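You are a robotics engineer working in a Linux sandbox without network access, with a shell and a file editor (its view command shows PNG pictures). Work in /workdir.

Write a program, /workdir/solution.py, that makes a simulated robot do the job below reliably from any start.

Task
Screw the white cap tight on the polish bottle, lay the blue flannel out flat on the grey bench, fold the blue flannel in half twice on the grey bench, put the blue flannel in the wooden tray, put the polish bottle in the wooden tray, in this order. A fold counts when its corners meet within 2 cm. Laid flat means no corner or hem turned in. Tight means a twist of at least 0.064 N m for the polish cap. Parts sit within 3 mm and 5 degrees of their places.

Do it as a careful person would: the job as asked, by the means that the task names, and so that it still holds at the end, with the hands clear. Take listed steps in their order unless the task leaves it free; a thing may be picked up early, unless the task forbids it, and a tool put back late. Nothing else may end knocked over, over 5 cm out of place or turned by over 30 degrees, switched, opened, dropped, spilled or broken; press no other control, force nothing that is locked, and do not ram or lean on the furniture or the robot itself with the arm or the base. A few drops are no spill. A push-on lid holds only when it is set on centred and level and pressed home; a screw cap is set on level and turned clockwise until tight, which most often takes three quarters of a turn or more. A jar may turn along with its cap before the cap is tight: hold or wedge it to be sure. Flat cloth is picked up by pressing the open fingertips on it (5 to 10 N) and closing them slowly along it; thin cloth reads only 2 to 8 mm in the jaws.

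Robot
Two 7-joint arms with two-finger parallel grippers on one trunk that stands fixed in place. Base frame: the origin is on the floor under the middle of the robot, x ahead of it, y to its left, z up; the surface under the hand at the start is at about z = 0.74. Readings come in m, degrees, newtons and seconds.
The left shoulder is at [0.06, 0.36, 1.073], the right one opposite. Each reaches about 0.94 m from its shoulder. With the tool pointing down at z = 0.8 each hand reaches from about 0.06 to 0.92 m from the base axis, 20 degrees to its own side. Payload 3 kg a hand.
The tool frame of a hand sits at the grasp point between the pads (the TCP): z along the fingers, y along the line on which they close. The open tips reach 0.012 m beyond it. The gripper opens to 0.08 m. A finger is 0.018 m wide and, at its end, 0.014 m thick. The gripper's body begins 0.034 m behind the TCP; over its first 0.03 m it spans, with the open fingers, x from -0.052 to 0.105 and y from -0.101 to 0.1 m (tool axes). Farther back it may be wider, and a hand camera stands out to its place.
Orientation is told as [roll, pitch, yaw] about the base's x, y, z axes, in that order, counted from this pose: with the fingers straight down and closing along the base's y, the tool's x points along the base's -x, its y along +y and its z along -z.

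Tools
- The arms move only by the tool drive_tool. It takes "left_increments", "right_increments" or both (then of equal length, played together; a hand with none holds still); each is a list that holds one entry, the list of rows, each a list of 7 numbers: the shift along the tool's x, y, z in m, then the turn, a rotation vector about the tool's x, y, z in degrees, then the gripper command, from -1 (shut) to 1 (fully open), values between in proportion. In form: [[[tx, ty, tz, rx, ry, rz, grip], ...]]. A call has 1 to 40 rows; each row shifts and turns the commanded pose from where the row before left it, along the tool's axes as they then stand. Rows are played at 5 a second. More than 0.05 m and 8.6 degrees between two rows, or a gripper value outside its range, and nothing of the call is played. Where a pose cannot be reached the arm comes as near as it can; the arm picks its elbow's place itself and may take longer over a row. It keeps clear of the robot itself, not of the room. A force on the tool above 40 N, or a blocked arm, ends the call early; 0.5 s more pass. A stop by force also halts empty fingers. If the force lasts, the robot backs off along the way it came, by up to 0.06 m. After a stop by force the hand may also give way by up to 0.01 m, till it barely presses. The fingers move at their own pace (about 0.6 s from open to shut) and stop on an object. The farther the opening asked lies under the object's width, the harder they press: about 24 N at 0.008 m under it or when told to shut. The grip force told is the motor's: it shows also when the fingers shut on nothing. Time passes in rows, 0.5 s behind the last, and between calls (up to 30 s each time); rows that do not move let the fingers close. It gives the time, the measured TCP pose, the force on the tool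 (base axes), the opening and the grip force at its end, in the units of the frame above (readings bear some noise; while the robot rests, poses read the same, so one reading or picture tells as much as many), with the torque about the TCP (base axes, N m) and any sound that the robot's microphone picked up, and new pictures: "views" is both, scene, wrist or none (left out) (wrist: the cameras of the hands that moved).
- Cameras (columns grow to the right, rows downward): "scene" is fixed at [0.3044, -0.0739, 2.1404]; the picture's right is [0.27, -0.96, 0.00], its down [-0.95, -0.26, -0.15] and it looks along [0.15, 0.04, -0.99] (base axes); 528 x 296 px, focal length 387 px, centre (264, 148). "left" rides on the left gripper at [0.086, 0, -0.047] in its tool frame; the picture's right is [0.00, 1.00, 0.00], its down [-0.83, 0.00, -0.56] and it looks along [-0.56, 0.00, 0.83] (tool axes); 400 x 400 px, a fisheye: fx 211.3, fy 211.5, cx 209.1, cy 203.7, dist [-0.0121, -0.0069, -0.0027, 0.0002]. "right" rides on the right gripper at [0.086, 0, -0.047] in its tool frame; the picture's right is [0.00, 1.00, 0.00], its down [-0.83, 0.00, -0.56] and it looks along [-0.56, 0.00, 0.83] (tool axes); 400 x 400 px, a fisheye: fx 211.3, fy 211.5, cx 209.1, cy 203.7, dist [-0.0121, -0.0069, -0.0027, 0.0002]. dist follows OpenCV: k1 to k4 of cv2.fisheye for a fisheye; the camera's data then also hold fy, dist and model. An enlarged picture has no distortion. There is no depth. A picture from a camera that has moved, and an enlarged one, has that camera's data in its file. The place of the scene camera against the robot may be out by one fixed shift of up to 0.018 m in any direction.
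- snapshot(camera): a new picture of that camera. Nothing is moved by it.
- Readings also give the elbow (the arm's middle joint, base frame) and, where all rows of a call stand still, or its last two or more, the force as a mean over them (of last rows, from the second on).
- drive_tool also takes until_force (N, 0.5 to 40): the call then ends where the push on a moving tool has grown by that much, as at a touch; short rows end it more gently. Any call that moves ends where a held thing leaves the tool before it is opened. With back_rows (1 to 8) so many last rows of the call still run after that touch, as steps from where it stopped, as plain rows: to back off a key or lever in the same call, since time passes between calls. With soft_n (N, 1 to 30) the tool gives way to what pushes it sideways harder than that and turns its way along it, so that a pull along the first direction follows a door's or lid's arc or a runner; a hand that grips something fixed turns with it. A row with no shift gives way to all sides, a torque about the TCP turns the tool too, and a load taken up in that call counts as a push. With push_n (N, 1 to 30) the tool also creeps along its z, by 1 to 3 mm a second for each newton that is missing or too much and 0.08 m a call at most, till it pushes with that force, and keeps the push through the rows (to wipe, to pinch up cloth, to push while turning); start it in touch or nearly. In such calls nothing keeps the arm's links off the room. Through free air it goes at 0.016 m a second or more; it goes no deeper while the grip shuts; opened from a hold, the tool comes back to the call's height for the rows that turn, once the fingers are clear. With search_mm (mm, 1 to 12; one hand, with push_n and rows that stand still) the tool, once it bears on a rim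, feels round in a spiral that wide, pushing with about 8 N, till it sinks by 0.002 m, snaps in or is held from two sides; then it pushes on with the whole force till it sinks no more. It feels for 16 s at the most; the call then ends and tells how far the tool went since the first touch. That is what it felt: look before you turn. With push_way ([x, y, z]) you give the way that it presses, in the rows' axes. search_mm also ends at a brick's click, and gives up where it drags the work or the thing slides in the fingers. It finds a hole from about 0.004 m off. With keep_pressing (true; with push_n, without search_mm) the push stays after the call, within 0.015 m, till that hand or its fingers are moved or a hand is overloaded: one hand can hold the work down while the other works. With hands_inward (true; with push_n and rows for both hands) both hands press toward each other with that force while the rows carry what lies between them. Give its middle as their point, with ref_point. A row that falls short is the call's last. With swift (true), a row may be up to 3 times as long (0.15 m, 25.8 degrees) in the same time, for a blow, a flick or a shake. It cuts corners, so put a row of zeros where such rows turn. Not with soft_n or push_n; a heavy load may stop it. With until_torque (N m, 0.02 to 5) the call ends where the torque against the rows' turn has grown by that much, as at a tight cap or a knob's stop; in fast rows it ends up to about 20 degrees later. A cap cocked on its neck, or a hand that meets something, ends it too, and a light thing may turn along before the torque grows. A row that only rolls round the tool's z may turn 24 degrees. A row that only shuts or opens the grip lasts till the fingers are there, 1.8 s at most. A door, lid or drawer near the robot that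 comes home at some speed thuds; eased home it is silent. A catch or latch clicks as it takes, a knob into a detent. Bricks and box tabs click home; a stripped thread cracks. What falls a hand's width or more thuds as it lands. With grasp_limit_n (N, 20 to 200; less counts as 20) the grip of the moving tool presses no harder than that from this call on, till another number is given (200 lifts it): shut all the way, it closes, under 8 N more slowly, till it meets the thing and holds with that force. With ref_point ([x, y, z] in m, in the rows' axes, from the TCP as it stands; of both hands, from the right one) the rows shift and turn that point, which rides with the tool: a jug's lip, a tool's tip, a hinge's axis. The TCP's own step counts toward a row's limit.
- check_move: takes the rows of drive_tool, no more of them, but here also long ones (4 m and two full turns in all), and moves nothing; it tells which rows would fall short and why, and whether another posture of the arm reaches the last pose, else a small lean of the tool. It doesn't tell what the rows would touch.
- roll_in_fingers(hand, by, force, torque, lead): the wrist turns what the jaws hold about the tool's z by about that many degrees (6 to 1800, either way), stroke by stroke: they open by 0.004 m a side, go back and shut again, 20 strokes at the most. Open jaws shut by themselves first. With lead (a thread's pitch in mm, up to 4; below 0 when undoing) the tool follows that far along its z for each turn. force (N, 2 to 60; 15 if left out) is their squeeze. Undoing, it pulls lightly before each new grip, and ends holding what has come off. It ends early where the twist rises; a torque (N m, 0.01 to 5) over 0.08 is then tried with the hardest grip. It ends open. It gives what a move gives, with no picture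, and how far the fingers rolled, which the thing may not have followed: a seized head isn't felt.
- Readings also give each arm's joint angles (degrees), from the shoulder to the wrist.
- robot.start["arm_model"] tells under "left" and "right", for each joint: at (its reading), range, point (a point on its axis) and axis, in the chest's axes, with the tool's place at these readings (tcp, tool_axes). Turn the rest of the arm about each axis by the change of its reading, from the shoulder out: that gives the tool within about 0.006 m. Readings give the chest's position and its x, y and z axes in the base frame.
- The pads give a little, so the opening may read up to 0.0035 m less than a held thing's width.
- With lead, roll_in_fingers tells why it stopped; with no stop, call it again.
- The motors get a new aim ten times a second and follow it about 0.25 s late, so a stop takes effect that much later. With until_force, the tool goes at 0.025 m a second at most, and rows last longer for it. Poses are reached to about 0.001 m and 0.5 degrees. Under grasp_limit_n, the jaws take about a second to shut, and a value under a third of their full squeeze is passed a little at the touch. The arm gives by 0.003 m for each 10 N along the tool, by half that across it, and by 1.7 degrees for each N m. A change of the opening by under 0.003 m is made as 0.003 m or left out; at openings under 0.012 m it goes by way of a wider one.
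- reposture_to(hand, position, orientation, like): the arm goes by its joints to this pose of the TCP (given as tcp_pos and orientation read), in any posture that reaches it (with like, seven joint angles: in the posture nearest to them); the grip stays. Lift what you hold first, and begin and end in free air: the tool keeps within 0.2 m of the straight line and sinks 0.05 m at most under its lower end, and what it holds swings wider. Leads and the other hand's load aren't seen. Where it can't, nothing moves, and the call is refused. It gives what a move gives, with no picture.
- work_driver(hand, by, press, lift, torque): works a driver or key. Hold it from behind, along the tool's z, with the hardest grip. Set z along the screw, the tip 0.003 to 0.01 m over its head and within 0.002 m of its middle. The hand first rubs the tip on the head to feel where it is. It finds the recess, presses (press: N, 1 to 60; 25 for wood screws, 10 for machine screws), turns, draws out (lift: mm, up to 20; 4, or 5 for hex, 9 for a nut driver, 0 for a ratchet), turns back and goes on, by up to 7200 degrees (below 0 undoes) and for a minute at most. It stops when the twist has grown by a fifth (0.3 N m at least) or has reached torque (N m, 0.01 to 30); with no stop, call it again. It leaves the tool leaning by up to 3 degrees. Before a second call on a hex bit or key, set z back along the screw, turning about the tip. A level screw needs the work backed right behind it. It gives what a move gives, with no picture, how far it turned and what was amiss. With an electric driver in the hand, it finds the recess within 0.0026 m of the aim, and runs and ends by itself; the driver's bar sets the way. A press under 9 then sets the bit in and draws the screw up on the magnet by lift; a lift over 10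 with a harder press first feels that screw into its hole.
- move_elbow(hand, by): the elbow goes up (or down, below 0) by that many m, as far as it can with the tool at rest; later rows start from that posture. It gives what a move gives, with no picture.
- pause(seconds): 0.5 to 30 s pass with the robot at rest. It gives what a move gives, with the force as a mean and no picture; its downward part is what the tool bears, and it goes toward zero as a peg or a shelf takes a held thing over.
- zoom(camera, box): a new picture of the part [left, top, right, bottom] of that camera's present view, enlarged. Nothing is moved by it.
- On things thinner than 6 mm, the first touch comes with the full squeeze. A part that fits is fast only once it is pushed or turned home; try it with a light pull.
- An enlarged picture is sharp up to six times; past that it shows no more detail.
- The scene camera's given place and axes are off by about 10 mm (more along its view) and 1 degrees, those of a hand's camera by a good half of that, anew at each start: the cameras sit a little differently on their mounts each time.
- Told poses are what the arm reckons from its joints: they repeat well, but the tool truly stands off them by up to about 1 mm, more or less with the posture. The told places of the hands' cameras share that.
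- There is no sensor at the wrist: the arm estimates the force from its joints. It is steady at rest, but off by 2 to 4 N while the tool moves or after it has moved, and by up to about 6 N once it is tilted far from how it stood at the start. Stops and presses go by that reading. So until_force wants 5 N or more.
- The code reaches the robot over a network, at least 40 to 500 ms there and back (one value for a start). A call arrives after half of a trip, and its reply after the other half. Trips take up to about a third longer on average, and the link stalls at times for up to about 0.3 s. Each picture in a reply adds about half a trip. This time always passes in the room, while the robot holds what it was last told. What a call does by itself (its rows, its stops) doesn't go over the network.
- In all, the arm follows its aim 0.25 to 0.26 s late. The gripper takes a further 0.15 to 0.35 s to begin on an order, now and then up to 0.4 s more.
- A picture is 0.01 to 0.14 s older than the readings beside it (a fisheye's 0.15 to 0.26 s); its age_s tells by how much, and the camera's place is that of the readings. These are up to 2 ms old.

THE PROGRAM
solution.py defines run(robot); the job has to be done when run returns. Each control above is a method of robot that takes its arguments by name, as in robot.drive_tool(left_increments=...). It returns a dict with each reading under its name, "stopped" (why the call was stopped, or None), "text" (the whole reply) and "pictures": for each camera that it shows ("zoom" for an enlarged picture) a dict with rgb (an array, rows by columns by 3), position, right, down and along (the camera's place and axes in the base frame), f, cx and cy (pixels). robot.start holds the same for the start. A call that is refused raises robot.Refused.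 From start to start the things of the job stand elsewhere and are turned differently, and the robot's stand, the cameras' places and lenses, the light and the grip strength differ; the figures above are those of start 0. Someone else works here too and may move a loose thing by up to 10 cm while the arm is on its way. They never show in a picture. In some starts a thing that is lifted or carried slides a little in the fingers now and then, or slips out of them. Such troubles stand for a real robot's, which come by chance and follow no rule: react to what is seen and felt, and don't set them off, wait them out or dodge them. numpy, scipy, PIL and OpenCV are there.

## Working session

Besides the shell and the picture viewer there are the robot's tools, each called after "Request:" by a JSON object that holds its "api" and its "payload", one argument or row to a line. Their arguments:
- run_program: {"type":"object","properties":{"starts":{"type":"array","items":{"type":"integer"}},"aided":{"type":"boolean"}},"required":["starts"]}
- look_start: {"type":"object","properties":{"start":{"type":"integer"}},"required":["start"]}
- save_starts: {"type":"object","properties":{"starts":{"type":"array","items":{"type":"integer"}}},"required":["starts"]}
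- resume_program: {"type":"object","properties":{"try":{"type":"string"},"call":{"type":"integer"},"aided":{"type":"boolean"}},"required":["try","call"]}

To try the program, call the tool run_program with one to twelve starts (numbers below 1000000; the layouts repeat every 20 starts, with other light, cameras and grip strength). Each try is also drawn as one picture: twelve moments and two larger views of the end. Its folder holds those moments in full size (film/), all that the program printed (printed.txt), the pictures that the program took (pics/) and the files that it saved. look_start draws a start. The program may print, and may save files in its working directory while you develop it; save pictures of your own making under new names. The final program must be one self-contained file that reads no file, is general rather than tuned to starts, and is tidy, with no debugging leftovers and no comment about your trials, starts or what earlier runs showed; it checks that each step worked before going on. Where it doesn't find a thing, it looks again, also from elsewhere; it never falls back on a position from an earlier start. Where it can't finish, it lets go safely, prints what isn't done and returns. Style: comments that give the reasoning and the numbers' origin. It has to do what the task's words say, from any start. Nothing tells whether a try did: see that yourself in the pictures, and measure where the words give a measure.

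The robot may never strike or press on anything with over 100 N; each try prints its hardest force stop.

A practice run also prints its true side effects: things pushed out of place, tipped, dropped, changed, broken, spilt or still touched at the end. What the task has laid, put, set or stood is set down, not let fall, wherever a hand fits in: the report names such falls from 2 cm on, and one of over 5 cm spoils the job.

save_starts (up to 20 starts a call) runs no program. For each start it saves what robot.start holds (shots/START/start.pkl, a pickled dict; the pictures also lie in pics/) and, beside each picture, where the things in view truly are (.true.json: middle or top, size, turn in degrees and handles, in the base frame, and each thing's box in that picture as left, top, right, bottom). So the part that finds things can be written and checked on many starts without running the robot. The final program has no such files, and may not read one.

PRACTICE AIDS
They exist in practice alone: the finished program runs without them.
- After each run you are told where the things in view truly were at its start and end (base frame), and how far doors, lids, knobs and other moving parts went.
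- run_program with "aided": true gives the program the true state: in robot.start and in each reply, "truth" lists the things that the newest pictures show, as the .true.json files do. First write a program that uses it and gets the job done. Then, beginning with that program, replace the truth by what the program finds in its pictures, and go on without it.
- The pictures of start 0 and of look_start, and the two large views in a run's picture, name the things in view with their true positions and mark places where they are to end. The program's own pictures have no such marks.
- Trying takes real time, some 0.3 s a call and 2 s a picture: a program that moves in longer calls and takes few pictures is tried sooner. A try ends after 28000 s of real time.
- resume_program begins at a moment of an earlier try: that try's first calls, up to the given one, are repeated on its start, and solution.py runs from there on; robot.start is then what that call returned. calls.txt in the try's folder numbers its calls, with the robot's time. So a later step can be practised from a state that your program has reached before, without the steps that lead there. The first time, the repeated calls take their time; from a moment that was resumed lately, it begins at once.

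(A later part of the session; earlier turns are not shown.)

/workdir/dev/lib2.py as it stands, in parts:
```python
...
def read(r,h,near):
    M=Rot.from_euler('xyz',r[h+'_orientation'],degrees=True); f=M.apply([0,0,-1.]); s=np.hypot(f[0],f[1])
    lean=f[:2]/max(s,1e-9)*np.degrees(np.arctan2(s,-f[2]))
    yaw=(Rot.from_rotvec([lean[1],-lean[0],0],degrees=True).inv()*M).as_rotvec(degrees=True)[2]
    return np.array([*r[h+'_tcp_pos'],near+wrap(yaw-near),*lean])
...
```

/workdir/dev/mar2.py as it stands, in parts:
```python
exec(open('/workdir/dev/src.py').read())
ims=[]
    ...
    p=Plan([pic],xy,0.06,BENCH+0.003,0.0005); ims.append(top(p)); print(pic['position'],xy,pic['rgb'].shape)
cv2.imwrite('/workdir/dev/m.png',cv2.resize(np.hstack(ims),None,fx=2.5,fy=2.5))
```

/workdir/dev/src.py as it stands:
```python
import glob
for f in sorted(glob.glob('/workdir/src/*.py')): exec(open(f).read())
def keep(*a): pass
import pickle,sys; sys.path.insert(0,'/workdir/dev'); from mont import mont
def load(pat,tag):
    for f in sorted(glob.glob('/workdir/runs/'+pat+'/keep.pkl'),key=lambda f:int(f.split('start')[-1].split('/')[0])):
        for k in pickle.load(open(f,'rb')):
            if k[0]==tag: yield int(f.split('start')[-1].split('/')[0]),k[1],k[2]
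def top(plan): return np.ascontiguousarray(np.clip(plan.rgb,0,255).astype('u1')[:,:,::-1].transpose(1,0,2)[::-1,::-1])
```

Request:
{"api": "run_program", "payload": {
  "starts": [1020,1021,1022,1023,1024,1026,1027,1028,1029,1031,1033,1036],
  "aided": true
}}

```text
start 1020: the program ran to its end; ended at 716 s after 320 calls; force stops 1, the hardest at 40 N; side effects: care flannel is still touched; picture: runs/087_start1020/film.png
truly, at the start (base frame, m): polish bottle middle [0.394, -0.174, 0.792], turned -141.0 degrees; polish cap middle [0.394, -0.019, 0.748], turned 93.0 degrees; blue flannel middle [0.525, -0.335, 0.76], its own corners [[0.427, -0.298, 0.741], [0.526, -0.342, 0.741], [0.657, -0.385, 0.745], [0.472, -0.205, 0.742]], 30% lying open; grey bench top [0.745, 0.118, 0.74], turned -90.0 degrees; care tray top [0.637, -0.014, 0.745], turned -102.0 degrees; black power plug middle [0.513, 0.188, 0.745], turned -170.0 degrees; white power plug middle [0.463, 0.181, 0.745], turned -168.0 degrees; wooden tray middle [0.637, -0.014, 0.752], turned -102.0 degrees; white power lead middle [0.463, 0.29, 0.742]; orange patch plug middle [0.413, 0.222, 0.746], turned -160.0 degrees; black power lead middle [0.513, 0.34, 0.742]; orange patch lead middle [0.413, 0.325, 0.743]; blue patch plug middle [0.363, 0.305, 0.746], turned -162.0 degrees; white power plug middle [0.463, 0.399, 0.745], turned -167.0 degrees; pedalboard middle [0.656, 0.485, 0.78], turned -90.0 degrees; orange patch plug middle [0.413, 0.428, 0.746], turned -160.0 degrees
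truly, at the end (base frame, m): polish bottle middle [0.405, 0.106, 0.792], turned -118.0 degrees; polish cap middle [0.405, 0.106, 0.84], turned -73.0 degrees; blue flannel middle [0.61, -0.392, 0.755], its own corners [[0.483, -0.428, 0.742], [0.536, -0.386, 0.746], [0.535, -0.421, 0.763], [0.492, -0.439, 0.745]], 23% lying open; grey bench top [0.745, 0.118, 0.74], turned -90.0 degrees; care tray top [0.637, -0.014, 0.745], turned -102.0 degrees; orange patch plug middle [0.413, 0.542, 0.746], turned -160.0 degrees; black power lead middle [0.463, 0.63, 0.742]; blue patch lead middle [0.363, 0.485, 0.743]; white power plug middle [0.513, 0.571, 0.745], turned -168.0 degrees; orange patch plug middle [0.413, 0.428, 0.746], turned -160.0 degrees; string stock case middle [1.075, -0.375, 0.8], turned -96.0 degrees; wooden tray middle [0.637, -0.014, 0.752], turned -102.0 degrees; pedalboard middle [0.656, 0.485, 0.78], turned -90.0 degrees; orange patch lead middle [0.413, 0.325, 0.743]; blue patch plug middle [0.363, 0.305, 0.746], turned -162.0 degrees; pickup ring middle [0.795, -0.748, 0.744], turned -87.0 degrees

start 1021: the program ran to its end; ended at 548 s after 209 calls; force stops 0; side effects: none; picture: runs/087_start1021/film.png
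truly, at the start (base frame, m): polish bottle middle [0.41, 0.143, 0.792], turned 175.0 degrees; polish cap middle [0.323, -0.166, 0.748], turned -79.0 degrees; blue flannel middle [0.58, -0.366, 0.763], its own corners [[0.465, -0.386, 0.742], [0.584, -0.436, 0.741], [0.711, -0.37, 0.742], [0.541, -0.248, 0.742]], 26% lying open; grey bench top [0.745, 0.118, 0.74], turned -90.0 degrees; care tray top [0.617, 0.022, 0.745], turned -88.0 degrees; black power plug middle [0.513, 0.188, 0.745], turned -170.0 degrees; white power plug middle [0.463, 0.181, 0.745], turned -168.0 degrees; white power lead middle [0.463, 0.29, 0.742]; black power lead middle [0.513, 0.34, 0.742]; orange patch plug middle [0.413, 0.222, 0.746], turned -160.0 degrees; orange patch lead middle [0.413, 0.325, 0.743]; white power plug middle [0.463, 0.399, 0.745], turned -167.0 degrees; wooden tray middle [0.617, 0.022, 0.752], turned -88.0 degrees; blue patch plug middle [0.363, 0.305, 0.746], turned -162.0 degrees; orange patch plug middle [0.413, 0.428, 0.746], turned -160.0 degrees; pedalboard middle [0.656, 0.485, 0.78], turned -90.0 degrees
truly, at the end (base frame, m): polish bottle middle [0.721, 0.076, 0.797], turned -150.0 degrees; polish cap middle [0.721, 0.076, 0.845], turned 168.0 degrees; blue flannel middle [0.576, 0.018, 0.75], its own corners [[0.664, -0.07, 0.747], [0.664, -0.067, 0.752], [0.655, -0.031, 0.757], [0.663, -0.066, 0.746]], 27% lying open; grey bench top [0.745, 0.118, 0.74], turned -90.0 degrees; care tray top [0.617, 0.022, 0.745], turned -88.0 degrees; wooden tray middle [0.617, 0.022, 0.752], turned -88.0 degrees; red wire reel middle [1.065, -0.015, 0.765], turned -90.0 degrees; black power plug middle [0.513, 0.188, 0.745], turned -170.0 degrees; yellow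 wire reel middle [1.095, -0.115, 0.765], turned -90.0 degrees; tailpiece middle [0.675, -0.765, 0.747], turned -94.0 degrees; white power plug middle [0.463, 0.181, 0.745], turned -168.0 degrees; saddle bridge middle [0.675, -0.83, 0.746], turned -85.0 degrees

start 1022: the program ran to its end; ended at 661 s after 298 calls; force stops 0; side effects: none; picture: runs/087_start1022/film.png
truly, at the start (base frame, m): polish bottle middle [0.516, -0.016, 0.792], turned 176.0 degrees; polish cap middle [0.501, 0.063, 0.748], turned 168.0 degrees; blue flannel middle [0.626, -0.328, 0.762], its own corners [[0.529, -0.381, 0.741], [0.64, -0.357, 0.741], [0.775, -0.292, 0.741], [0.554, -0.227, 0.741]], 30% lying open; grey bench top [0.795, 0.168, 0.74], turned -90.0 degrees; care tray top [0.748, 0.082, 0.745], turned -91.0 degrees; black power plug middle [0.563, 0.238, 0.745], turned -170.0 degrees; white power plug middle [0.513, 0.231, 0.745], turned -168.0 degrees; white power lead middle [0.513, 0.34, 0.742]; black power lead middle [0.563, 0.39, 0.742]; orange patch plug middle [0.463, 0.272, 0.746], turned -160.0 degrees; wooden tray middle [0.748, 0.082, 0.752], turned -91.0 degrees; orange patch lead middle [0.463, 0.375, 0.743]; white power plug middle [0.513, 0.449, 0.745], turned -167.0 degrees; blue patch plug middle [0.413, 0.355, 0.746], turned -162.0 degrees; pedalboard middle [0.706, 0.535, 0.78], turned -90.0 degrees; orange patch plug middle [0.463, 0.478, 0.746], turned -160.0 degrees
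truly, at the end (base frame, m): polish bottle middle [0.83, 0.129, 0.797], turned -164.0 degrees; polish cap middle [0.83, 0.129, 0.845], turned 16.0 degrees; blue flannel middle [0.693, 0.086, 0.749], its own corners [[0.614, 0.009, 0.76], [0.616, -0.005, 0.746], [0.61, -0.005, 0.751], [0.614, -0.001, 0.76]], 26% lying open; grey bench top [0.795, 0.168, 0.74], turned -90.0 degrees; care tray top [0.748, 0.082, 0.745], turned -91.0 degrees; wooden tray middle [0.748, 0.082, 0.752], turned -91.0 degrees; black power plug middle [0.563, 0.238, 0.745], turned -170.0 degrees; red wire reel middle [1.115, 0.035, 0.765], turned -90.0 degrees; wiring chart middle [0.933, 0.535, 0.948], turned -90.0 degrees; yellow wire reel middle [1.145, -0.065, 0.765], turned -90.0 degrees; tailpiece middle [0.725, -0.715, 0.747], turned -94.0 degrees; orange patch plug middle [0.463, 0.272, 0.746], turned -160.0 degrees; saddle bridge middle [0.725, -0.78, 0.746], turned -85.0 degrees

start 1023: the program ran to its end; ended at 605 s after 213 calls; force stops 0; side effects: none; picture: runs/087_start1023/film.png
truly, at the start (base frame, m): polish bottle middle [0.44, 0.304, 0.792], turned -131.0 degrees; polish cap middle [0.459, -0.03, 0.748], turned -88.0 degrees; blue flannel middle [0.628, -0.258, 0.763], its own corners [[0.536, -0.249, 0.741], [0.633, -0.281, 0.741], [0.773, -0.258, 0.741], [0.571, -0.128, 0.742]], 29% lying open; grey bench top [0.845, 0.218, 0.74], turned -90.0 degrees; care tray top [0.712, 0.104, 0.745], turned -87.0 degrees; white power lead middle [0.563, 0.39, 0.742]; orange patch plug middle [0.513, 0.322, 0.746], turned -160.0 degrees; orange patch lead middle [0.513, 0.425, 0.743]; white power plug middle [0.563, 0.281, 0.745], turned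 -168.0 degrees; black power plug middle [0.613, 0.288, 0.745], turned -170.0 degrees; black power lead middle [0.613, 0.44, 0.742]; blue patch plug middle [0.463, 0.405, 0.746], turned -162.0 degrees; white power plug middle [0.563, 0.499, 0.745], turned -167.0 degrees; orange patch plug middle [0.513, 0.528, 0.746], turned -160.0 degrees; black power plug middle [0.563, 0.578, 0.745], turned -170.0 degrees; black power plug middle [0.613, 0.592, 0.745], turned -170.0 degrees
truly, at the end (base frame, m): polish bottle middle [0.781, 0.16, 0.797], turned -102.0 degrees; polish cap middle [0.781, 0.16, 0.845], turned 157.0 degrees; blue flannel middle [0.651, 0.107, 0.749], its own corners [[0.584, 0.004, 0.749], [0.585, 0.004, 0.752], [0.585, 0.02, 0.757], [0.59, 0.004, 0.746]], 26% lying open; grey bench top [0.845, 0.218, 0.74], turned -90.0 degrees; care tray top [0.712, 0.104, 0.745], turned -87.0 degrees; wooden tray middle [0.712, 0.104, 0.752], turned -87.0 degrees; black power plug middle [0.613, 0.288, 0.745], turned -170.0 degrees; white power plug middle [0.563, 0.281, 0.745], turned -168.0 degrees; red wire reel middle [1.165, 0.085, 0.765], turned -90.0 degrees; white power lead middle [0.563, 0.39, 0.742]; orange patch plug middle [0.513, 0.322, 0.746], turned -160.0 degrees; black power lead middle [0.613, 0.44, 0.742]; yellow wire reel middle [1.195, -0.015, 0.765], turned -90.0 degrees

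start 1024: the program ran to its end; ended at 491 s after 204 calls; force stops 0; side effects: none; picture: runs/087_start1024/film.png
truly, at the start (base frame, m): polish bottle middle [0.369, -0.094, 0.792], turned 57.0 degrees; polish cap middle [0.367, -0.018, 0.748], turned -88.0 degrees; blue flannel middle [0.528, -0.339, 0.76], its own corners [[0.443, -0.304, 0.741], [0.52, -0.339, 0.741], [0.641, -0.416, 0.741], [0.529, -0.196, 0.742]], 27% lying open; grey bench top [0.745, 0.118, 0.74], turned -90.0 degrees; care tray top [0.617, -0.018, 0.745], turned -87.0 degrees; black power plug middle [0.513, 0.188, 0.745], turned -170.0 degrees; white power plug middle [0.463, 0.181, 0.745], turned -168.0 degrees; wooden tray middle [0.617, -0.018, 0.752], turned -87.0 degrees; orange patch plug middle [0.413, 0.222, 0.746], turned -160.0 degrees; white power lead middle [0.463, 0.29, 0.742]; black power lead middle [0.513, 0.34, 0.742]; orange patch lead middle [0.413, 0.325, 0.743]; blue patch plug middle [0.363, 0.305, 0.746], turned -162.0 degrees; white power plug middle [0.463, 0.399, 0.745], turned -167.0 degrees; pedalboard middle [0.656, 0.485, 0.78], turned -90.0 degrees; orange patch plug middle [0.413, 0.428, 0.746], turned -160.0 degrees
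truly, at the end (base frame, m): polish bottle middle [0.724, 0.038, 0.797], turned 81.0 degrees; polish cap middle [0.724, 0.038, 0.845], turned 111.0 degrees; blue flannel middle [0.58, -0.015, 0.75], its own corners [[0.671, -0.093, 0.748], [0.673, -0.094, 0.75], [0.687, -0.073, 0.757], [0.669, -0.09, 0.746]], 26% lying open; grey bench top [0.745, 0.118, 0.74], turned -90.0 degrees; care tray top [0.617, -0.018, 0.745], turned -87.0 degrees; wooden tray middle [0.617, -0.018, 0.752], turned -87.0 degrees; red wire reel middle [1.065, -0.015, 0.765], turned -90.0 degrees; yellow wire reel middle [1.095, -0.115, 0.765], turned -90.0 degrees; tailpiece middle [0.675, -0.765, 0.747], turned -94.0 degrees; saddle bridge middle [0.675, -0.83, 0.746], turned -85.0 degrees

start 1026: the program ran to its end; ended at 680 s after 318 calls; force stops 12, the hardest at 52 N; side effects: none; picture: runs/087_start1026/film.png
truly, at the start (base frame, m): polish bottle middle [0.388, -0.249, 0.792], turned -69.0 degrees; polish cap middle [0.295, 0.136, 0.748], turned -64.0 degrees; blue flannel middle [0.446, -0.411, 0.761], its own corners [[0.353, -0.383, 0.741], [0.434, -0.452, 0.741], [0.58, -0.476, 0.741], [0.445, -0.323, 0.742]], 27% lying open; grey bench top [0.695, 0.068, 0.74], turned -90.0 degrees; care tray top [0.506, -0.062, 0.745], turned -84.0 degrees; wooden tray middle [0.506, -0.062, 0.752], turned -84.0 degrees; black power plug middle [0.463, 0.138, 0.745], turned -170.0 degrees; white power plug middle [0.413, 0.131, 0.745], turned -168.0 degrees; orange patch plug middle [0.363, 0.172, 0.746], turned -160.0 degrees; white power lead middle [0.413, 0.24, 0.742]; black power lead middle [0.463, 0.29, 0.742]; orange patch lead middle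 [0.363, 0.275, 0.743]; blue patch plug middle [0.313, 0.255, 0.746], turned -162.0 degrees
truly, at the end (base frame, m): polish bottle middle [0.298, 0.008, 0.792], turned -48.0 degrees; polish cap middle [0.298, 0.008, 0.84], turned 136.0 degrees; blue flannel middle [0.48, -0.442, 0.742], its own corners [[0.325, -0.637, 0.741], [0.6, -0.612, 0.741], [0.63, -0.262, 0.759], [0.328, -0.243, 0.741]], 96% lying open; grey bench top [0.695, 0.068, 0.74], turned -90.0 degrees; care tray top [0.513, -0.088, 0.745], turned -81.0 degrees; wooden tray middle [0.513, -0.088, 0.752], turned -81.0 degrees; tailpiece middle [0.625, -0.815, 0.747], turned -94.0 degrees; pickup ring middle [0.745, -0.798, 0.744], turned -87.0 degrees; saddle bridge middle [0.625, -0.88, 0.746], turned -85.0 degrees; pickup ring middle [0.745, -0.878, 0.744], turned -92.0 degrees; silver pickup middle [0.86, -0.8, 0.752], turned -93.0 degrees; black power plug middle [0.463, 0.138, 0.745], turned -170.0 degrees; black pickup middle [0.86, -0.875, 0.752], turned -86.0 degrees; white power plug middle [0.413, 0.131, 0.745], turned -168.0 degrees

start 1027: the program ran to its end; ended at 514 s after 208 calls; force stops 0; side effects: none; picture: runs/087_start1027/film.png
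truly, at the start (base frame, m): polish bottle middle [0.481, -0.01, 0.792], turned -101.0 degrees; polish cap middle [0.36, 0.113, 0.748], turned 0.0 degrees; blue flannel middle [0.601, -0.403, 0.761], its own corners [[0.482, -0.393, 0.741], [0.585, -0.449, 0.741], [0.736, -0.438, 0.741], [0.574, -0.265, 0.741]], 28% lying open; grey bench top [0.745, 0.118, 0.74], turned -90.0 degrees; care tray top [0.717, 0.012, 0.745], turned -79.0 degrees; wooden tray middle [0.717, 0.012, 0.752], turned -79.0 degrees; black power plug middle [0.513, 0.188, 0.745], turned -170.0 degrees; white power plug middle [0.463, 0.181, 0.745], turned -168.0 degrees; black power lead middle [0.513, 0.34, 0.742]; white power lead middle [0.463, 0.29, 0.742]; orange patch plug middle [0.413, 0.222, 0.746], turned -160.0 degrees; wiring chart middle [0.884, 0.485, 0.948], turned -90.0 degrees; pedalboard middle [0.656, 0.485, 0.78], turned -90.0 degrees; orange patch lead middle [0.413, 0.325, 0.743]
truly, at the end (base frame, m): polish bottle middle [0.778, 0.075, 0.797], turned -49.0 degrees; polish cap middle [0.778, 0.075, 0.845], turned -146.0 degrees; blue flannel middle [0.658, 0.005, 0.75], its own corners [[0.603, -0.105, 0.748], [0.604, -0.1, 0.762], [0.596, -0.087, 0.757], [0.61, -0.104, 0.746]], 26% lying open; grey bench top [0.745, 0.118, 0.74], turned -90.0 degrees; care tray top [0.717, 0.012, 0.745], turned -79.0 degrees; wooden tray middle [0.717, 0.012, 0.752], turned -79.0 degrees; red wire reel middle [1.065, -0.015, 0.765], turned -90.0 degrees; black power plug middle [0.513, 0.188, 0.745], turned -170.0 degrees; tailpiece middle [0.675, -0.765, 0.747], turned -94.0 degrees; yellow wire reel middle [1.095, -0.115, 0.765], turned -90.0 degrees; white power plug middle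 [0.463, 0.181, 0.745], turned -168.0 degrees; saddle bridge middle [0.675, -0.83, 0.746], turned -85.0 degrees; wiring chart middle [0.884, 0.485, 0.948], turned -90.0 degrees; black power lead middle [0.513, 0.34, 0.742]

start 1028: the program ran to its end; ended at 1504 s after 421 calls; force stops 0; side effects: none; picture: runs/087_start1028/film.png
truly, at the start (base frame, m): polish bottle middle [0.403, 0.234, 0.792], turned 45.0 degrees; polish cap middle [0.437, 0.051, 0.748], turned -119.0 degrees; blue flannel middle [0.472, -0.076, 0.764], its own corners [[0.365, -0.058, 0.741], [0.463, -0.117, 0.745], [0.582, -0.109, 0.741], [0.419, 0.05, 0.759]], 26% lying open; grey bench top [0.695, 0.368, 0.74], turned -90.0 degrees; care tray top [0.619, 0.265, 0.745], turned -88.0 degrees; black power plug middle [0.463, 0.438, 0.745], turned -170.0 degrees; white power plug middle [0.413, 0.431, 0.745], turned -168.0 degrees; orange patch plug middle [0.363, 0.472, 0.746], turned -160.0 degrees; white power lead middle [0.413, 0.54, 0.742]; black power lead middle [0.463, 0.59, 0.742]; orange patch lead middle [0.363, 0.575, 0.743]; wooden tray middle [0.619, 0.265, 0.752], turned -88.0 degrees; blue patch plug middle [0.313, 0.555, 0.746], turned -162.0 degrees; white power plug middle [0.413, 0.649, 0.745], turned -167.0 degrees; orange patch plug middle [0.363, 0.678, 0.746], turned -160.0 degrees; black power plug middle [0.413, 0.728, 0.745], turned -170.0 degrees
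truly, at the end (base frame, m): polish bottle middle [0.403, 0.234, 0.792], turned 45.0 degrees; polish cap middle [0.437, 0.051, 0.748], turned -119.0 degrees; blue flannel middle [0.472, -0.076, 0.764], its own corners [[0.365, -0.058, 0.741], [0.463, -0.117, 0.745], [0.582, -0.109, 0.741], [0.419, 0.05, 0.759]], 26% lying open; grey bench top [0.695, 0.368, 0.74], turned -90.0 degrees; care tray top [0.619, 0.265, 0.745], turned -88.0 degrees; wooden tray middle [0.619, 0.265, 0.752], turned -88.0 degrees; saddle bridge middle [0.625, -0.58, 0.746], turned -85.0 degrees; tailpiece middle [0.625, -0.515, 0.747], turned -94.0 degrees; black power plug middle [0.463, 0.438, 0.745], turned -170.0 degrees; white power plug middle [0.413, 0.431, 0.745], turned -168.0 degrees

start 1029: the program ran to its end; ended at 413 s after 176 calls; force stops 0; side effects: none; picture: runs/087_start1029/film.png
truly, at the start (base frame, m): polish bottle middle [0.488, 0.132, 0.792], turned -23.0 degrees; polish cap middle [0.476, 0.044, 0.748], turned -137.0 degrees; blue flannel middle [0.569, -0.317, 0.759], its own corners [[0.478, -0.306, 0.741], [0.571, -0.332, 0.741], [0.722, -0.343, 0.741], [0.52, -0.198, 0.744]], 30% lying open; grey bench top [0.795, 0.168, 0.74], turned -90.0 degrees; care tray top [0.721, 0.029, 0.745], turned -92.0 degrees; black power plug middle [0.563, 0.238, 0.745], turned -170.0 degrees; white power plug middle [0.513, 0.231, 0.745], turned -168.0 degrees; orange patch plug middle [0.463, 0.272, 0.746], turned -160.0 degrees; white power lead middle [0.513, 0.34, 0.742]; wooden tray middle [0.721, 0.029, 0.752], turned -92.0 degrees; black power lead middle [0.563, 0.39, 0.742]; orange patch lead middle [0.463, 0.375, 0.743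]; blue patch plug middle [0.413, 0.355, 0.746], turned -162.0 degrees; white power plug middle [0.513, 0.449, 0.745], turned -167.0 degrees; orange patch plug middle [0.463, 0.478, 0.746], turned -160.0 degrees
truly, at the end (base frame, m): polish bottle middle [0.836, 0.075, 0.797], turned 1.0 degrees; polish cap middle [0.836, 0.075, 0.845], turned 77.0 degrees; blue flannel middle [0.687, 0.031, 0.75], its own corners [[0.768, -0.06, 0.748], [0.769, -0.058, 0.749], [0.777, -0.038, 0.757], [0.765, -0.054, 0.746]], 27% lying open; grey bench top [0.795, 0.168, 0.74], turned -90.0 degrees; care tray top [0.721, 0.029, 0.745], turned -92.0 degrees; wooden tray middle [0.721, 0.029, 0.752], turned -92.0 degrees; red wire reel middle [1.115, 0.035, 0.765], turned -90.0 degrees; yellow wire reel middle [1.145, -0.065, 0.765], turned -90.0 degrees; tailpiece middle [0.725, -0.715, 0.747], turned -94.0 degrees; saddle bridge middle [0.725, -0.78, 0.746], turned -85.0 degrees; black power lead middle [0.563, 0.39, 0.742]

start 1031: the program ran to its end; ended at 760 s after 330 calls; force stops 0; side effects: care flannel is still touched; picture: runs/087_start1031/film.png
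truly, at the start (base frame, m): polish bottle middle [0.545, -0.062, 0.792], turned 104.0 degrees; polish cap middle [0.501, 0.181, 0.748], turned 133.0 degrees; blue flannel middle [0.633, -0.283, 0.763], its own corners [[0.533, -0.324, 0.741], [0.627, -0.351, 0.742], [0.698, -0.316, 0.786], [0.608, -0.183, 0.741]], 24% lying open; grey bench top [0.845, 0.218, 0.74], turned -90.0 degrees; care tray top [0.766, 0.106, 0.745], turned -79.0 degrees; black power plug middle [0.613, 0.288, 0.745], turned -170.0 degrees; white power plug middle [0.563, 0.281, 0.745], turned -168.0 degrees; orange patch plug middle [0.513, 0.322, 0.746], turned -160.0 degrees; white power lead middle [0.563, 0.39, 0.742]; black power lead middle [0.613, 0.44, 0.742]; orange patch lead middle [0.513, 0.425, 0.743]; blue patch plug middle [0.463, 0.405, 0.746], turned -162.0 degrees; wooden tray middle [0.766, 0.106, 0.752], turned -79.0 degrees; white power plug middle [0.563, 0.499, 0.745], turned -167.0 degrees; orange patch plug middle [0.513, 0.528, 0.746], turned -160.0 degrees; black power plug middle [0.563, 0.578, 0.745], turned -170.0 degrees
truly, at the end (base frame, m): polish bottle middle [0.498, 0.158, 0.792], turned 130.0 degrees; polish cap middle [0.498, 0.158, 0.84], turned -27.0 degrees; blue flannel middle [0.666, -0.174, 0.745], its own corners [[0.738, -0.28, 0.742], [0.709, -0.278, 0.746], [0.725, -0.276, 0.741], [0.704, -0.277, 0.748]], 26% lying open; grey bench top [0.845, 0.218, 0.74], turned -90.0 degrees; care tray top [0.766, 0.106, 0.745], turned -79.0 degrees; blue patch lead middle [0.463, 0.585, 0.743]; wooden tray middle [0.766, 0.106, 0.752], turned -79.0 degrees; orange patch plug middle [0.513, 0.642, 0.746], turned -160.0 degrees; blue patch plug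 middle [0.463, 0.765, 0.746], turned -162.0 degrees; orange patch plug middle [0.513, 0.528, 0.746], turned -160.0 degrees; orange patch lead middle [0.513, 0.745, 0.743]; black power plug middle [0.563, 0.578, 0.745], turned -170.0 degrees; blue patch plug middle [0.463, 0.405, 0.746], turned -162.0 degrees; black power lead middle [0.563, 0.73, 0.742]; white power plug middle [0.563, 0.499, 0.745], turned -167.0 degrees; orange patch lead middle [0.513, 0.425, 0.743]

start 1033: the program ran to its end; ended at 443 s after 177 calls; force stops 0; side effects: none; picture: runs/087_start1033/film.png
truly, at the start (base frame, m): polish bottle middle [0.458, 0.246, 0.792], turned 60.0 degrees; polish cap middle [0.437, -0.029, 0.748], turned 97.0 degrees; blue flannel middle [0.611, -0.256, 0.762], its own corners [[0.509, -0.25, 0.741], [0.598, -0.299, 0.741], [0.744, -0.275, 0.742], [0.568, -0.139, 0.742]], 26% lying open; grey bench top [0.845, 0.218, 0.74], turned -90.0 degrees; care tray top [0.723, 0.083, 0.745], turned -85.0 degrees; orange patch plug middle [0.513, 0.322, 0.746], turned -160.0 degrees; white power plug middle [0.563, 0.281, 0.745], turned -168.0 degrees; blue patch plug middle [0.463, 0.405, 0.746], turned -162.0 degrees; black power plug middle [0.613, 0.288, 0.745], turned -170.0 degrees; white power lead middle [0.563, 0.39, 0.742]; orange patch lead middle [0.513, 0.425, 0.743]; black power lead middle [0.613, 0.44, 0.742]; white power plug middle [0.563, 0.499, 0.745], turned -167.0 degrees; orange patch plug middle [0.513, 0.528, 0.746], turned -160.0 degrees; blue patch lead middle [0.463, 0.585, 0.743]; black power plug middle [0.563, 0.578, 0.745], turned -170.0 degrees
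truly, at the end (base frame, m): polish bottle middle [0.792, 0.142, 0.797], turned 84.0 degrees; polish cap middle [0.792, 0.142, 0.845], turned -30.0 degrees; blue flannel middle [0.664, 0.081, 0.749], its own corners [[0.594, -0.016, 0.749], [0.594, -0.015, 0.753], [0.596, -0.016, 0.756], [0.602, -0.017, 0.746]], 26% lying open; grey bench top [0.845, 0.218, 0.74], turned -90.0 degrees; care tray top [0.723, 0.083, 0.745], turned -85.0 degrees; wooden tray middle [0.723, 0.083, 0.752], turned -85.0 degrees; black power plug middle [0.613, 0.288, 0.745], turned -170.0 degrees; red wire reel middle [1.165, 0.085, 0.765], turned -90.0 degrees; orange patch plug middle [0.513, 0.322, 0.746], turned -160.0 degrees; white power lead middle [0.563, 0.39, 0.742]; black power lead middle [0.613, 0.44, 0.742]; yellow wire reel middle [1.195, -0.015, 0.765], turned -90.0 degrees

start 1036: the program ran to its end; ended at 721 s after 319 calls; force stops 0; side effects: care flannel is still touched; picture: runs/087_start1036/film.png
truly, at the start (base frame, m): polish bottle middle [0.49, 0.028, 0.792], turned -33.0 degrees; polish cap middle [0.463, -0.165, 0.748], turned 167.0 degrees; blue flannel middle [0.707, -0.456, 0.761], its own corners [[0.611, -0.439, 0.741], [0.69, -0.506, 0.741], [0.854, -0.495, 0.741], [0.699, -0.363, 0.741]], 30% lying open; grey bench top [0.845, 0.018, 0.74], turned -90.0 degrees; care tray top [0.701, -0.092, 0.745], turned -92.0 degrees; orange patch plug middle [0.513, 0.122, 0.746], turned -160.0 degrees; white power plug middle [0.563, 0.081, 0.745], turned -168.0 degrees; blue patch plug middle [0.463, 0.205, 0.746], turned -162.0 degrees; orange patch lead middle [0.513, 0.225, 0.743]; white power lead middle [0.563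, 0.19, 0.742]; black power plug middle [0.613, 0.088, 0.745], turned -170.0 degrees; black power lead middle [0.613, 0.24, 0.742]; orange patch plug middle [0.513, 0.328, 0.746], turned -160.0 degrees
truly, at the end (base frame, m): polish bottle middle [0.494, 0.034, 0.792], turned 21.0 degrees; polish cap middle [0.494, 0.034, 0.84], turned 57.0 degrees; blue flannel middle [0.585, -0.354, 0.745], its own corners [[0.66, -0.464, 0.741], [0.485, -0.291, 0.742], [0.664, -0.449, 0.763], [0.651, -0.468, 0.744]], 29% lying open; grey bench top [0.845, 0.018, 0.74], turned -90.0 degrees; care tray top [0.701, -0.092, 0.745], turned -92.0 degrees; wooden tray middle [0.701, -0.092, 0.752], turned -92.0 degrees; blue patch plug middle [0.463, 0.565, 0.746], turned -162.0 degrees; black power lead middle [0.563, 0.53, 0.742]; orange patch plug middle [0.513, 0.442, 0.746], turned -160.0 degrees; blue patch lead middle [0.463, 0.385, 0.743]
```

```bash
cd /workdir; python3 dev/st.py '087*' 'fold_|opened|wiped|bent|scoop|tray' 'variant|ledge|trouble|nearer|outside' | cut -c1-130
```

```text
== 087_start1020
  # variant 1 1
 fold_once 0.5 top7 z2,5,1,1 0-3 (-3,10) 1-2 (1,6) w29.4
  # ledge 0.030574284 0.0134346085
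 opened  0.37 top34 z6,6,2,15 0-3 (-2,-303) 1-2 (1,9) w79.5
 wiped   0.37 top32 z7,6,2,14 0-3 (-2,-303) 1-2 (1,9) w0.0
 fold_again 0.37 top32 z7,6,2,14 0-3 (-2,-303) 1-2 (1,9) w0.0
  # trouble a fold of the flannel has not come out even
 fold_once 0.51 top8 z1,1,7,6 0-3 (1,0) 1-2 (2,-2) w30.4
  # ledge 0.016686613 0.009380521
 opened  0.27 top38 z1,11,14,7 (2,-2) (3,24) (1,0) at (340,-495) MAX 27 w79.9
 wiped   0.24 top38 z1,11,8,6 (2,-4) (11,22) (-3,1) at (319,-478) MAX 29 w1.7
 fold_again 0.1 top365 z58,165,157,62 (2,9) (-16,11) (4,-5) at (434,-437) MAX 108 w1.7
  # trouble a fold of the flannel has not come out even
  FAILED time limit
== 087_start1021
  # variant 2 1
 fold_once 0.5 top7 z1,4,1,1 0-3 (-2,9) 1-2 (0,4) w30.3
  # ledge 0.010303703 0.012187116
 opened  0.26 top23 z4,12,23,1 (7,3) (3,2) (-6,1) at (639,-142) MAX 23 w80.0 w79.8
 wiped   0.26 top22 z3,9,22,1 (8,0) (3,1) (-6,1) at (688,-152) MAX 23 w80.0 w79.8
 fold_two 0.26 top23 z3,9,23,1 (7,0) (3,1) (-6,2) at (688,-152) MAX 23 w79.8
 bent    0.26 top16 z3,7,12,1 (7,0) (3,2) (-2,2) at (689,-152) MAX 12 w33.8
 scoop   0.25 top38 z2,9,10,1 (2,-6) (2,-2) (-3,20) at (683,-289) MAX 27 w2.6
  # trouble not all plies are in the jaws
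 tray    0.27 top30 z2,9,10,1 (2,-6) (2,-2) (-2,21) at (683,-289) MAX 28 w39.6
  # outside 0.20928296910172628 [0.199, 0.164, 0.002] [0.001, 0.002, 0.001, 0.004]
 scoop   0.26 top41 z2,9,11,1 (3,-6) (3,-2) (-10,28) at (683,-282) MAX 37 w7.8
 tray    0.27 top41 z7,12,17,6 (1,-4) (1,-1) (-8,35) at (663,-66) MAX 41 w80.0
  # outside -0.00900284872129209 [0.199, 0.165, 0.002] [0.0, 0.003, 0.002, 0.008]
== 087_start1022
  # variant 1 0
 fold_once 0.51 top14 z1,1,7,5 0-3 (-4,-8) 1-2 (4,-5) w29.7
  # ledge 0.013970203 0.016711103
 opened  0.25 top36 z27,1,7,22 (-3,-7) (-3,4) (-7,8) at (396,-95) MAX 28 w79.8
 wiped   0.26 top26 z26,1,7,20 (-2,-8) (-2,3) (-6,7) at (388,-96) MAX 27 w0.0
 fold_again 0.26 top26 z26,1,7,20 (-2,-8) (-2,3) (-6,7) at (388,-96) MAX 27 w0.0
 bent    0.27 top17 z14,1,6,10 (-4,-8) (1,-2) (-4,2) at (385,-90) MAX 15 w34.2
 scoop   0.25 top40 z16,1,6,15 (3,6) (1,-2) (-3,-6) at (607,-265) MAX 17 w2.2
  # trouble not all plies are in the jaws
 tray    0.25 top26 z16,1,5,15 (2,5) (0,-2) (-4,-6) at (608,-265) MAX 16 w39.5
  # outside 0.24119155844334172 [0.156, 0.194, 0.002] [0.004, 0.001, 0.002, 0.001]
 scoop   0.23 top53 z15,1,6,15 (-1,10) (1,-2) (-3,-6) at (608,-256) MAX 18 w6.2
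 tray    0.26 top23 z20,6,11,20 (0,9) (2,-5) (-4,-4) at (614,0) MAX 19 w29.4
  # outside -0.008609728094891161 [0.159, 0.2, 0.003] [0.005, 0.001, 0.003, 0.001]
  # trouble stopped in row 10 (left hand): the held thing left the tool; the commanded pose is now the measured one
== 087_start1023
  # variant 2 0
 fold_once 0.52 top7 z2,5,1,1 0-3 (-5,4) 1-2 (-1,3) w29.7
  # ledge 0.014804805 0.017205535
 opened  0.26 top23 z5,8,23,1 (4,6) (1,7) (-9,3) at (712,-57) MAX 23 w79.9 w79.9
 wiped   0.26 top21 z3,6,21,1 (5,4) (3,5) (-6,3) at (766,-67) MAX 21 w79.9 w79.9
 fold_two 0.26 top21 z4,7,21,1 (5,4) (3,5) (-7,4) at (766,-67) MAX 21 w79.9
 bent    0.26 top17 z2,5,9,1 (5,4) (3,5) (-2,5) at (769,-67) MAX 9 w34.3
 scoop   0.25 top34 z3,6,11,1 (-3,-5) (-2,-5) (-4,11) at (609,-264) MAX 17 w2.2
  # trouble not all plies are in the jaws
 tray    0.26 top20 z3,6,11,1 (-3,-5) (-2,-6) (-3,10) at (610,-279) MAX 17 w40.0
  # outside 0.2641994980803566 [0.157, 0.193, 0.003] [0.001, 0.001, 0.002, 0.003]
 scoop   0.23 top44 z3,6,11,1 (-4,-5) (-2,-5) (-2,12) at (600,-255) MAX 18 w7.6
 tray    0.26 top24 z9,12,17,6 (-6,0) (-5,0) (-5,16) at (590,4) MAX 20 w79.9
  # outside -0.0014067845287687175 [0.16, 0.199, 0.001] [0.003, 0.001, 0.004, 0.002]
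== 087_start1024
  # variant 1 1
 fold_once 0.51 top5 z2,4,1,1 0-3 (-2,6) 1-2 (1,5) w30.4
  # ledge 0.011348521 0.013438843
 opened  0.26 top38 z3,9,17,1 (-2,5) (-2,10) (-1,6) at (337,-189) MAX 17 w79.6
 wiped   0.26 top21 z3,4,15,1 (-2,5) (-3,11) (-4,6) at (337,-189) MAX 15 w0.0
 fold_again 0.26 top21 z3,4,15,1 (-2,5) (-3,11) (-4,6) at (337,-189) MAX 15 w0.0
 bent    0.26 top20 z3,4,10,1 (-3,5) (-3,11) (-6,7) at (337,-190) MAX 12 w33.6
 scoop   0.25 top39 z3,4,13,1 (2,-5) (3,-10) (6,0) at (685,-321) MAX 13 w10.4
 tray    0.26 top34 z8,10,17,6 (2,-3) (4,-4) (18,17) at (669,-90) MAX 27 w20.4
  # outside -0.014934006125137872 [0.206, 0.159, 0.002] [0.001, 0.008, 0.017, 0.001]
== 087_start1026
  # variant 2 1
  # trouble the cap is not where it was
  # trouble stopped in row 4 (right hand): the force on the tool passed its limit at 40 N (the readings are from after the stop); 
  # trouble stopped in row 4 (right hand): the force on the tool passed its limit at 40 N (the readings are from after the stop); 
  # trouble stopped in row 4 (right hand): the force on the tool passed its limit at 40 N (the readings are from after the stop); 
  # trouble stopped in row 4 (right hand): the force on the tool passed its limit at 40 N (the readings are from after the stop); 
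  # trouble stopped in row 4 (right hand): the force on the tool passed its limit at 40 N (the readings are from after the stop); 
  # trouble stopped in row 4 (right hand): the force on the tool passed its limit at 40 N (the readings are from after the stop); 
  # trouble stopped in row 4 (right hand): the force on the tool passed its limit at 40 N (the readings are from after the stop); 
  # trouble stopped in row 4 (right hand): the force on the tool passed its limit at 40 N (the readings are from after the stop); 
  # trouble stopped in row 4 (right hand): the force on the tool passed its limit at 45 N (the readings are from after the stop); 
  # trouble stopped in row 4 (right hand): the force on the tool passed its limit at 40 N (the readings are from after the stop); 
  # trouble stopped in row 4 (right hand): the force on the tool passed its limit at 52 N (the readings are from after the stop); 
  FAILED the flannel is not laid flat
== 087_start1027
  # variant 1 0
 fold_once 0.52 top9 z4,3,1,1 0-3 (-3,5) 1-2 (1,4) w29.7
  # ledge 0.018972289 0.020642743
 opened  0.26 top36 z3,14,19,1 (-4,4) (-2,4) (0,0) at (339,-185) MAX 18 w79.7
 wiped   0.26 top19 z3,14,19,1 (-4,4) (-2,4) (-1,0) at (339,-185) MAX 18 w0.0
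 fold_again 0.26 top19 z3,14,19,1 (-4,4) (-2,4) (-1,0) at (339,-185) MAX 18 w0.0
 bent    0.26 top18 z3,10,14,1 (-4,4) (-3,5) (-3,2) at (339,-185) MAX 13 w33.8
 scoop   0.25 top38 z3,16,12,1 (-3,-4) (-3,-1) (-7,12) at (652,-366) MAX 18 w2.2
  # trouble not all plies are in the jaws
 tray    0.25 top20 z3,16,12,1 (-3,-4) (-3,-1) (-7,12) at (652,-366) MAX 18 w40.5
  # outside 0.24482714216237328 [0.158, 0.195, 0.004] [0.002, 0.006, 0.002, 0.0]
 scoop   0.23 top44 z3,16,12,1 (-3,-4) (-2,-1) (-8,14) at (651,-359) MAX 20 w7.3
 tray    0.26 top25 z8,22,17,6 (-7,-1) (-6,4) (-14,17) at (610,-104) MAX 24 w20.3
  # outside -0.0066208756792528745 [0.161, 0.198, 0.002] [0.003, 0.006, 0.004, 0.002]
== 087_start1028
  # variant 2 0
  # trouble the cap is not to be seen
  # trouble the cap is not to be seen
  # trouble the cap is not to be seen
  # trouble the cap is not to be seen
  # trouble the cap is not to be seen
  # trouble the cap is not to be seen
  # trouble the cap is not to be seen
  # trouble the cap is not to be seen
  # trouble the cap is not to be seen
  FAILED time limit
== 087_start1029
  # variant 1 1
 fold_once 0.52 top7 z2,4,1,1 0-3 (-2,10) 1-2 (0,7) w30.5
  # ledge 0.01192429 0.017348407
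 opened  0.26 top38 z2,4,12,1 (-3,9) (-1,8) (1,7) at (387,-143) MAX 13 w79.9
 wiped   0.27 top32 z2,4,12,1 (-3,9) (-2,8) (0,7) at (387,-143) MAX 13 w0.0
 fold_again 0.27 top32 z2,4,12,1 (-3,9) (-2,8) (0,7) at (387,-143) MAX 13 w0.0
 bent    0.26 top29 z2,4,11,1 (-3,9) (-2,9) (-2,7) at (387,-143) MAX 12 w34.2
 scoop   0.24 top39 z2,4,12,1 (2,-8) (1,-7) (3,0) at (761,-289) MAX 12 w11.2
 tray    0.27 top28 z8,9,17,6 (3,-6) (4,-4) (12,16) at (765,-54) MAX 25 w30.4
  # outside -0.015030264918632186 [0.204, 0.162, 0.001] [0.0, 0.008, 0.007, 0.002]
== 087_start1031
  # variant 2 1
  # trouble the cap is not where it was
  # trouble the bottle is not where it was
 fold_once 0.52 top12 z5,6,1,1 0-3 (-1,6) 1-2 (0,8) w29.7
  # ledge 0.022694092 0.012773173
 opened  0.25 top28 z13,5,1,11 (31,0) (15,0) (30,4) at (694,-274) MAX 31 w79.9 w79.9
 wiped   0.26 top26 z3,7,1,9 (33,-3) (6,-2) (21,0) at (704,-276) MAX 33 w79.9 w79.9
 fold_two 0.26 top26 z3,7,1,9 (33,-3) (6,-2) (21,0) at (704,-276) MAX 33 w79.9
 bent    0.26 top26 z2,6,1,8 (34,-3) (5,-1) (21,1) at (704,-277) MAX 34 w34.4
  FAILED time limit
== 087_start1033
  # variant 1 0
 fold_once 0.52 top7 z7,3,1,1 0-3 (-3,9) 1-2 (1,4) w29.6
  # ledge 0.009045369 0.011004544
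 opened  0.26 top18 z4,8,13,1 (-5,7) (-6,7) (-5,4) at (437,-96) MAX 13 w79.8
 wiped   0.26 top18 z4,8,13,1 (-5,7) (-6,7) (-5,4) at (437,-96) MAX 13 w0.0
 fold_again 0.26 top18 z4,8,13,1 (-5,7) (-6,7) (-5,4) at (437,-96) MAX 13 w0.0
 bent    0.26 top18 z3,8,11,1 (-4,8) (-5,7) (-5,4) at (437,-96) MAX 11 w33.9
 scoop   0.24 top40 z4,8,12,1 (-7,-4) (-6,-5) (-4,-4) at (621,-269) MAX 12 w9.3
 tray    0.26 top22 z9,13,16,6 (-8,1) (-8,2) (-6,1) at (602,-17) MAX 11 w29.6
  # outside -0.0060863309696922024 [0.163, 0.2, 0.001] [0.003, 0.002, 0.003, 0.001]
== 087_start1036
  # variant 2 0
  # nearer 0.05 [[-0.059, -0.002], [-0.06, -0.001]]
 fold_once 0.5 top12 z1,1,5,4 0-3 (4,-8) 1-2 (1,-4) w30.4
  # ledge 0.019304955 0.008962199
 opened  0.29 top32 z1,1,14,5 (10,4) (-194,140) (8,5) at (653,-451) MAX 245 w80.1 w80.1
  251 fold_two:1324 t598+1.9(10) l[0.63, -0.275, 0.764][6, -20, -94] w80 (row 5: the arm is stretched; short by 0.007 m and 0.0 de
  # trouble a pose was out of reach
 fold_two 0.29 top32 z1,1,14,4 (10,4) (-181,156) (8,4) at (651,-457) MAX 244 w40.0
  # trouble a fold of the flannel has not come out even
  FAILED time limit
```

```bash
cd /workdir; cat > dev/tr.py <<'E'
exec(open('/workdir/dev/src.py').read())
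ims=[]
for f in sorted(glob.glob('/workdir/runs/'+sys.argv[1]+'/keep.pkl')):
    D=[k for k in pickle.load(open(f,'rb')) if k[0]=='look']
    if not D: continue
    rgb=D[-1][1][0]; im=cv2.resize(np.ascontiguousarray(rgb[:,:,::-1].transpose(1,0,2)[::-1,::-1]),(450,450),interpolation=cv2.INTER_CUBIC)
    im=np.clip(im*(130/np.percentile(im[...,0],80)*1.3),0,255).astype('u1')
    cv2.putText(im,f.split('/')[-2],(4,16),0,0.55,(0,255,255),1); ims.append(im)
while len(ims)%4: ims.append(ims[0]*0)
cv2.imwrite('/workdir/dev/m.png',np.vstack([np.hstack(ims[i:i+4]) for i in range(0,len(ims),4)]))
E
python3 dev/tr.py '087*'; for s in 1023 1024 1033; do sed -n '/^S slid/,/^# outside/p' runs/087_start$s/log.txt | grep -E "^([0-9]+ (press|shut|draw_in)|S )" | sed 's/q\[.*//; s/ sides.*//' | cut -c1-170|head -14; echo; done
```

```text
S slid [[0.604, -0.269, 0.742], [0.606, -0.27, 0.745], [0.611, -0.268, 0.749], [0.608, -0.264, 0.741]] 0.26 0.757
171 draw_in:1398 t473+4.5(5) r[0.665, -0.083, 0.82][-5, 0, 6] w48.1 F[0, -1, -1] 
172 press:799 t474+1.5(2) r[0.667, -0.084, 0.77][-5, 0, 5] w48.1 F[1, 1, 0] 
173 press:800 t477+3.2(8) r[0.668, -0.085, 0.756][-5, 0, 5] w47.8 F[0, 2, 0] 
174 shut:1139 t487+9.6(47) r[0.669, -0.084, 0.756][-5, 0, 5] w6.7 F[0, 0, 8] 
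175 draw_in:1404 t489+1.8(9) r[0.668, -0.085, 0.771][0, 0, 5] w2.2 F[0, 0, -1] 
S scoop [[0.606, -0.269, 0.743], [0.607, -0.269, 0.746], [0.605, -0.253, 0.751], [0.609, -0.264, 0.741]] 0.25 0.774
176 draw_in:1407 t491+2.3(12) r[0.668, -0.085, 0.756][0, 0, 5] w48.1 F[1, 0, 1] 
S tray [[0.607, -0.284, 0.743], [0.608, -0.285, 0.746], [0.607, -0.269, 0.751], [0.61, -0.279, 0.741]] 0.26 0.76
S slid [[0.596, -0.268, 0.743], [0.598, -0.269, 0.746], [0.598, -0.253, 0.751], [0.6, -0.263, 0.741]] 0.25 0.76
191 draw_in:1398 t534+4.7(6) r[0.665, -0.092, 0.82][-5, 0, 4] w54.0 F[-1, 2, 0] 
192 press:799 t535+1.6(2) r[0.664, -0.094, 0.771][-5, 0, 4] w54.0 F[1, 0, 0] 
193 press:800 t538+2.9(7) r[0.665, -0.093, 0.756][-5, 0, 4] w54.0 F[0, 0, 1] 
194 shut:1139 t549+10.9(56) r[0.665, -0.093, 0.755][-5, 0, 4] w7.8 F[0, 3, 8] 

S slid [[0.687, -0.332, 0.743], [0.688, -0.338, 0.744], [0.69, -0.335, 0.752], [0.685, -0.328, 0.741]] 0.26 0.76
182 draw_in:1398 t434+5.2(7) r[0.583, -0.198, 0.82][-5, 0, 3] w35.9 F[1, 0, 1] 
183 press:799 t435+1.4(3) r[0.582, -0.198, 0.77][-5, 0, 4] w35.9 F[1, 1, 1] 
184 press:800 t438+2.8(10) r[0.582, -0.199, 0.754][-5, 0, 4] w35.9 F[1, 0, 2] 
185 shut:1139 t442+3.7(19) r[0.584, -0.198, 0.754][-5, 0, 4] w11.7 F[2, 2, 8] 
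186 draw_in:1404 t443+1.1(6) r[0.583, -0.199, 0.772][0, 0, 4] w10.4 F[2, 1, -1] 
S scoop [[0.687, -0.326, 0.743], [0.688, -0.331, 0.744], [0.691, -0.321, 0.753], [0.685, -0.321, 0.741]] 0.25 0.779
187 draw_in:1410 t449+6.3(38) r[0.575, 0.039, 0.775][0, 0, 3] w10.4 F[2, 0, 2] 
S down [[0.672, -0.093, 0.748], [0.673, -0.094, 0.749], [0.687, -0.073, 0.757], [0.669, -0.09, 0.746]] 0.25 0.783
188 draw_in:1413 t452+3.1(14) r[0.573, 0.041, 0.88][0, 0, 3] w20.4 F[2, 0, -1] 
S tray [[0.671, -0.093, 0.748], [0.673, -0.094, 0.75], [0.687, -0.073, 0.757], [0.669, -0.09, 0.746]] 0.26 0.774

S slid [[0.615, -0.285, 0.743], [0.616, -0.286, 0.748], [0.619, -0.286, 0.751], [0.622, -0.281, 0.741]] 0.26 0.758
153 draw_in:1398 t373+7.4(9) r[0.683, -0.105, 0.82][-5, 0, 2] w48.0 F[0, 1, -1] 
154 press:799 t375+2.0(2) r[0.684, -0.107, 0.77][-5, 0, 1] w48.0 F[1, 1, -1] 
155 press:800 t378+2.6(6) r[0.684, -0.106, 0.755][-5, 0, 1] w48.0 F[0, 0, 0] 
156 shut:1139 t388+10.1(48) r[0.686, -0.108, 0.755][-5, 0, 1] w9.6 F[0, -1, 8] 
157 draw_in:1404 t389+1.1(7) r[0.685, -0.107, 0.771][0, 0, 1] w9.3 F[0, 0, 0] 
S scoop [[0.614, -0.273, 0.744], [0.615, -0.274, 0.748], [0.617, -0.273, 0.752], [0.621, -0.269, 0.741]] 0.24 0.78
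158 draw_in:1410 t396+6.5(43) r[0.662, 0.146, 0.776][0, 0, 4] w9.3 F[1, 1, 0] 
S down [[0.594, -0.016, 0.749], [0.594, -0.015, 0.753], [0.596, -0.016, 0.756], [0.602, -0.017, 0.746]] 0.23 0.785
159 draw_in:1413 t399+3.1(16) r[0.662, 0.146, 0.88][0, 0, 5] w20.3 F[0, 0, -2] 
S tray [[0.594, -0.016, 0.749], [0.594, -0.015, 0.753], [0.596, -0.016, 0.756], [0.602, -0.017, 0.746]] 0.26 0.762
```

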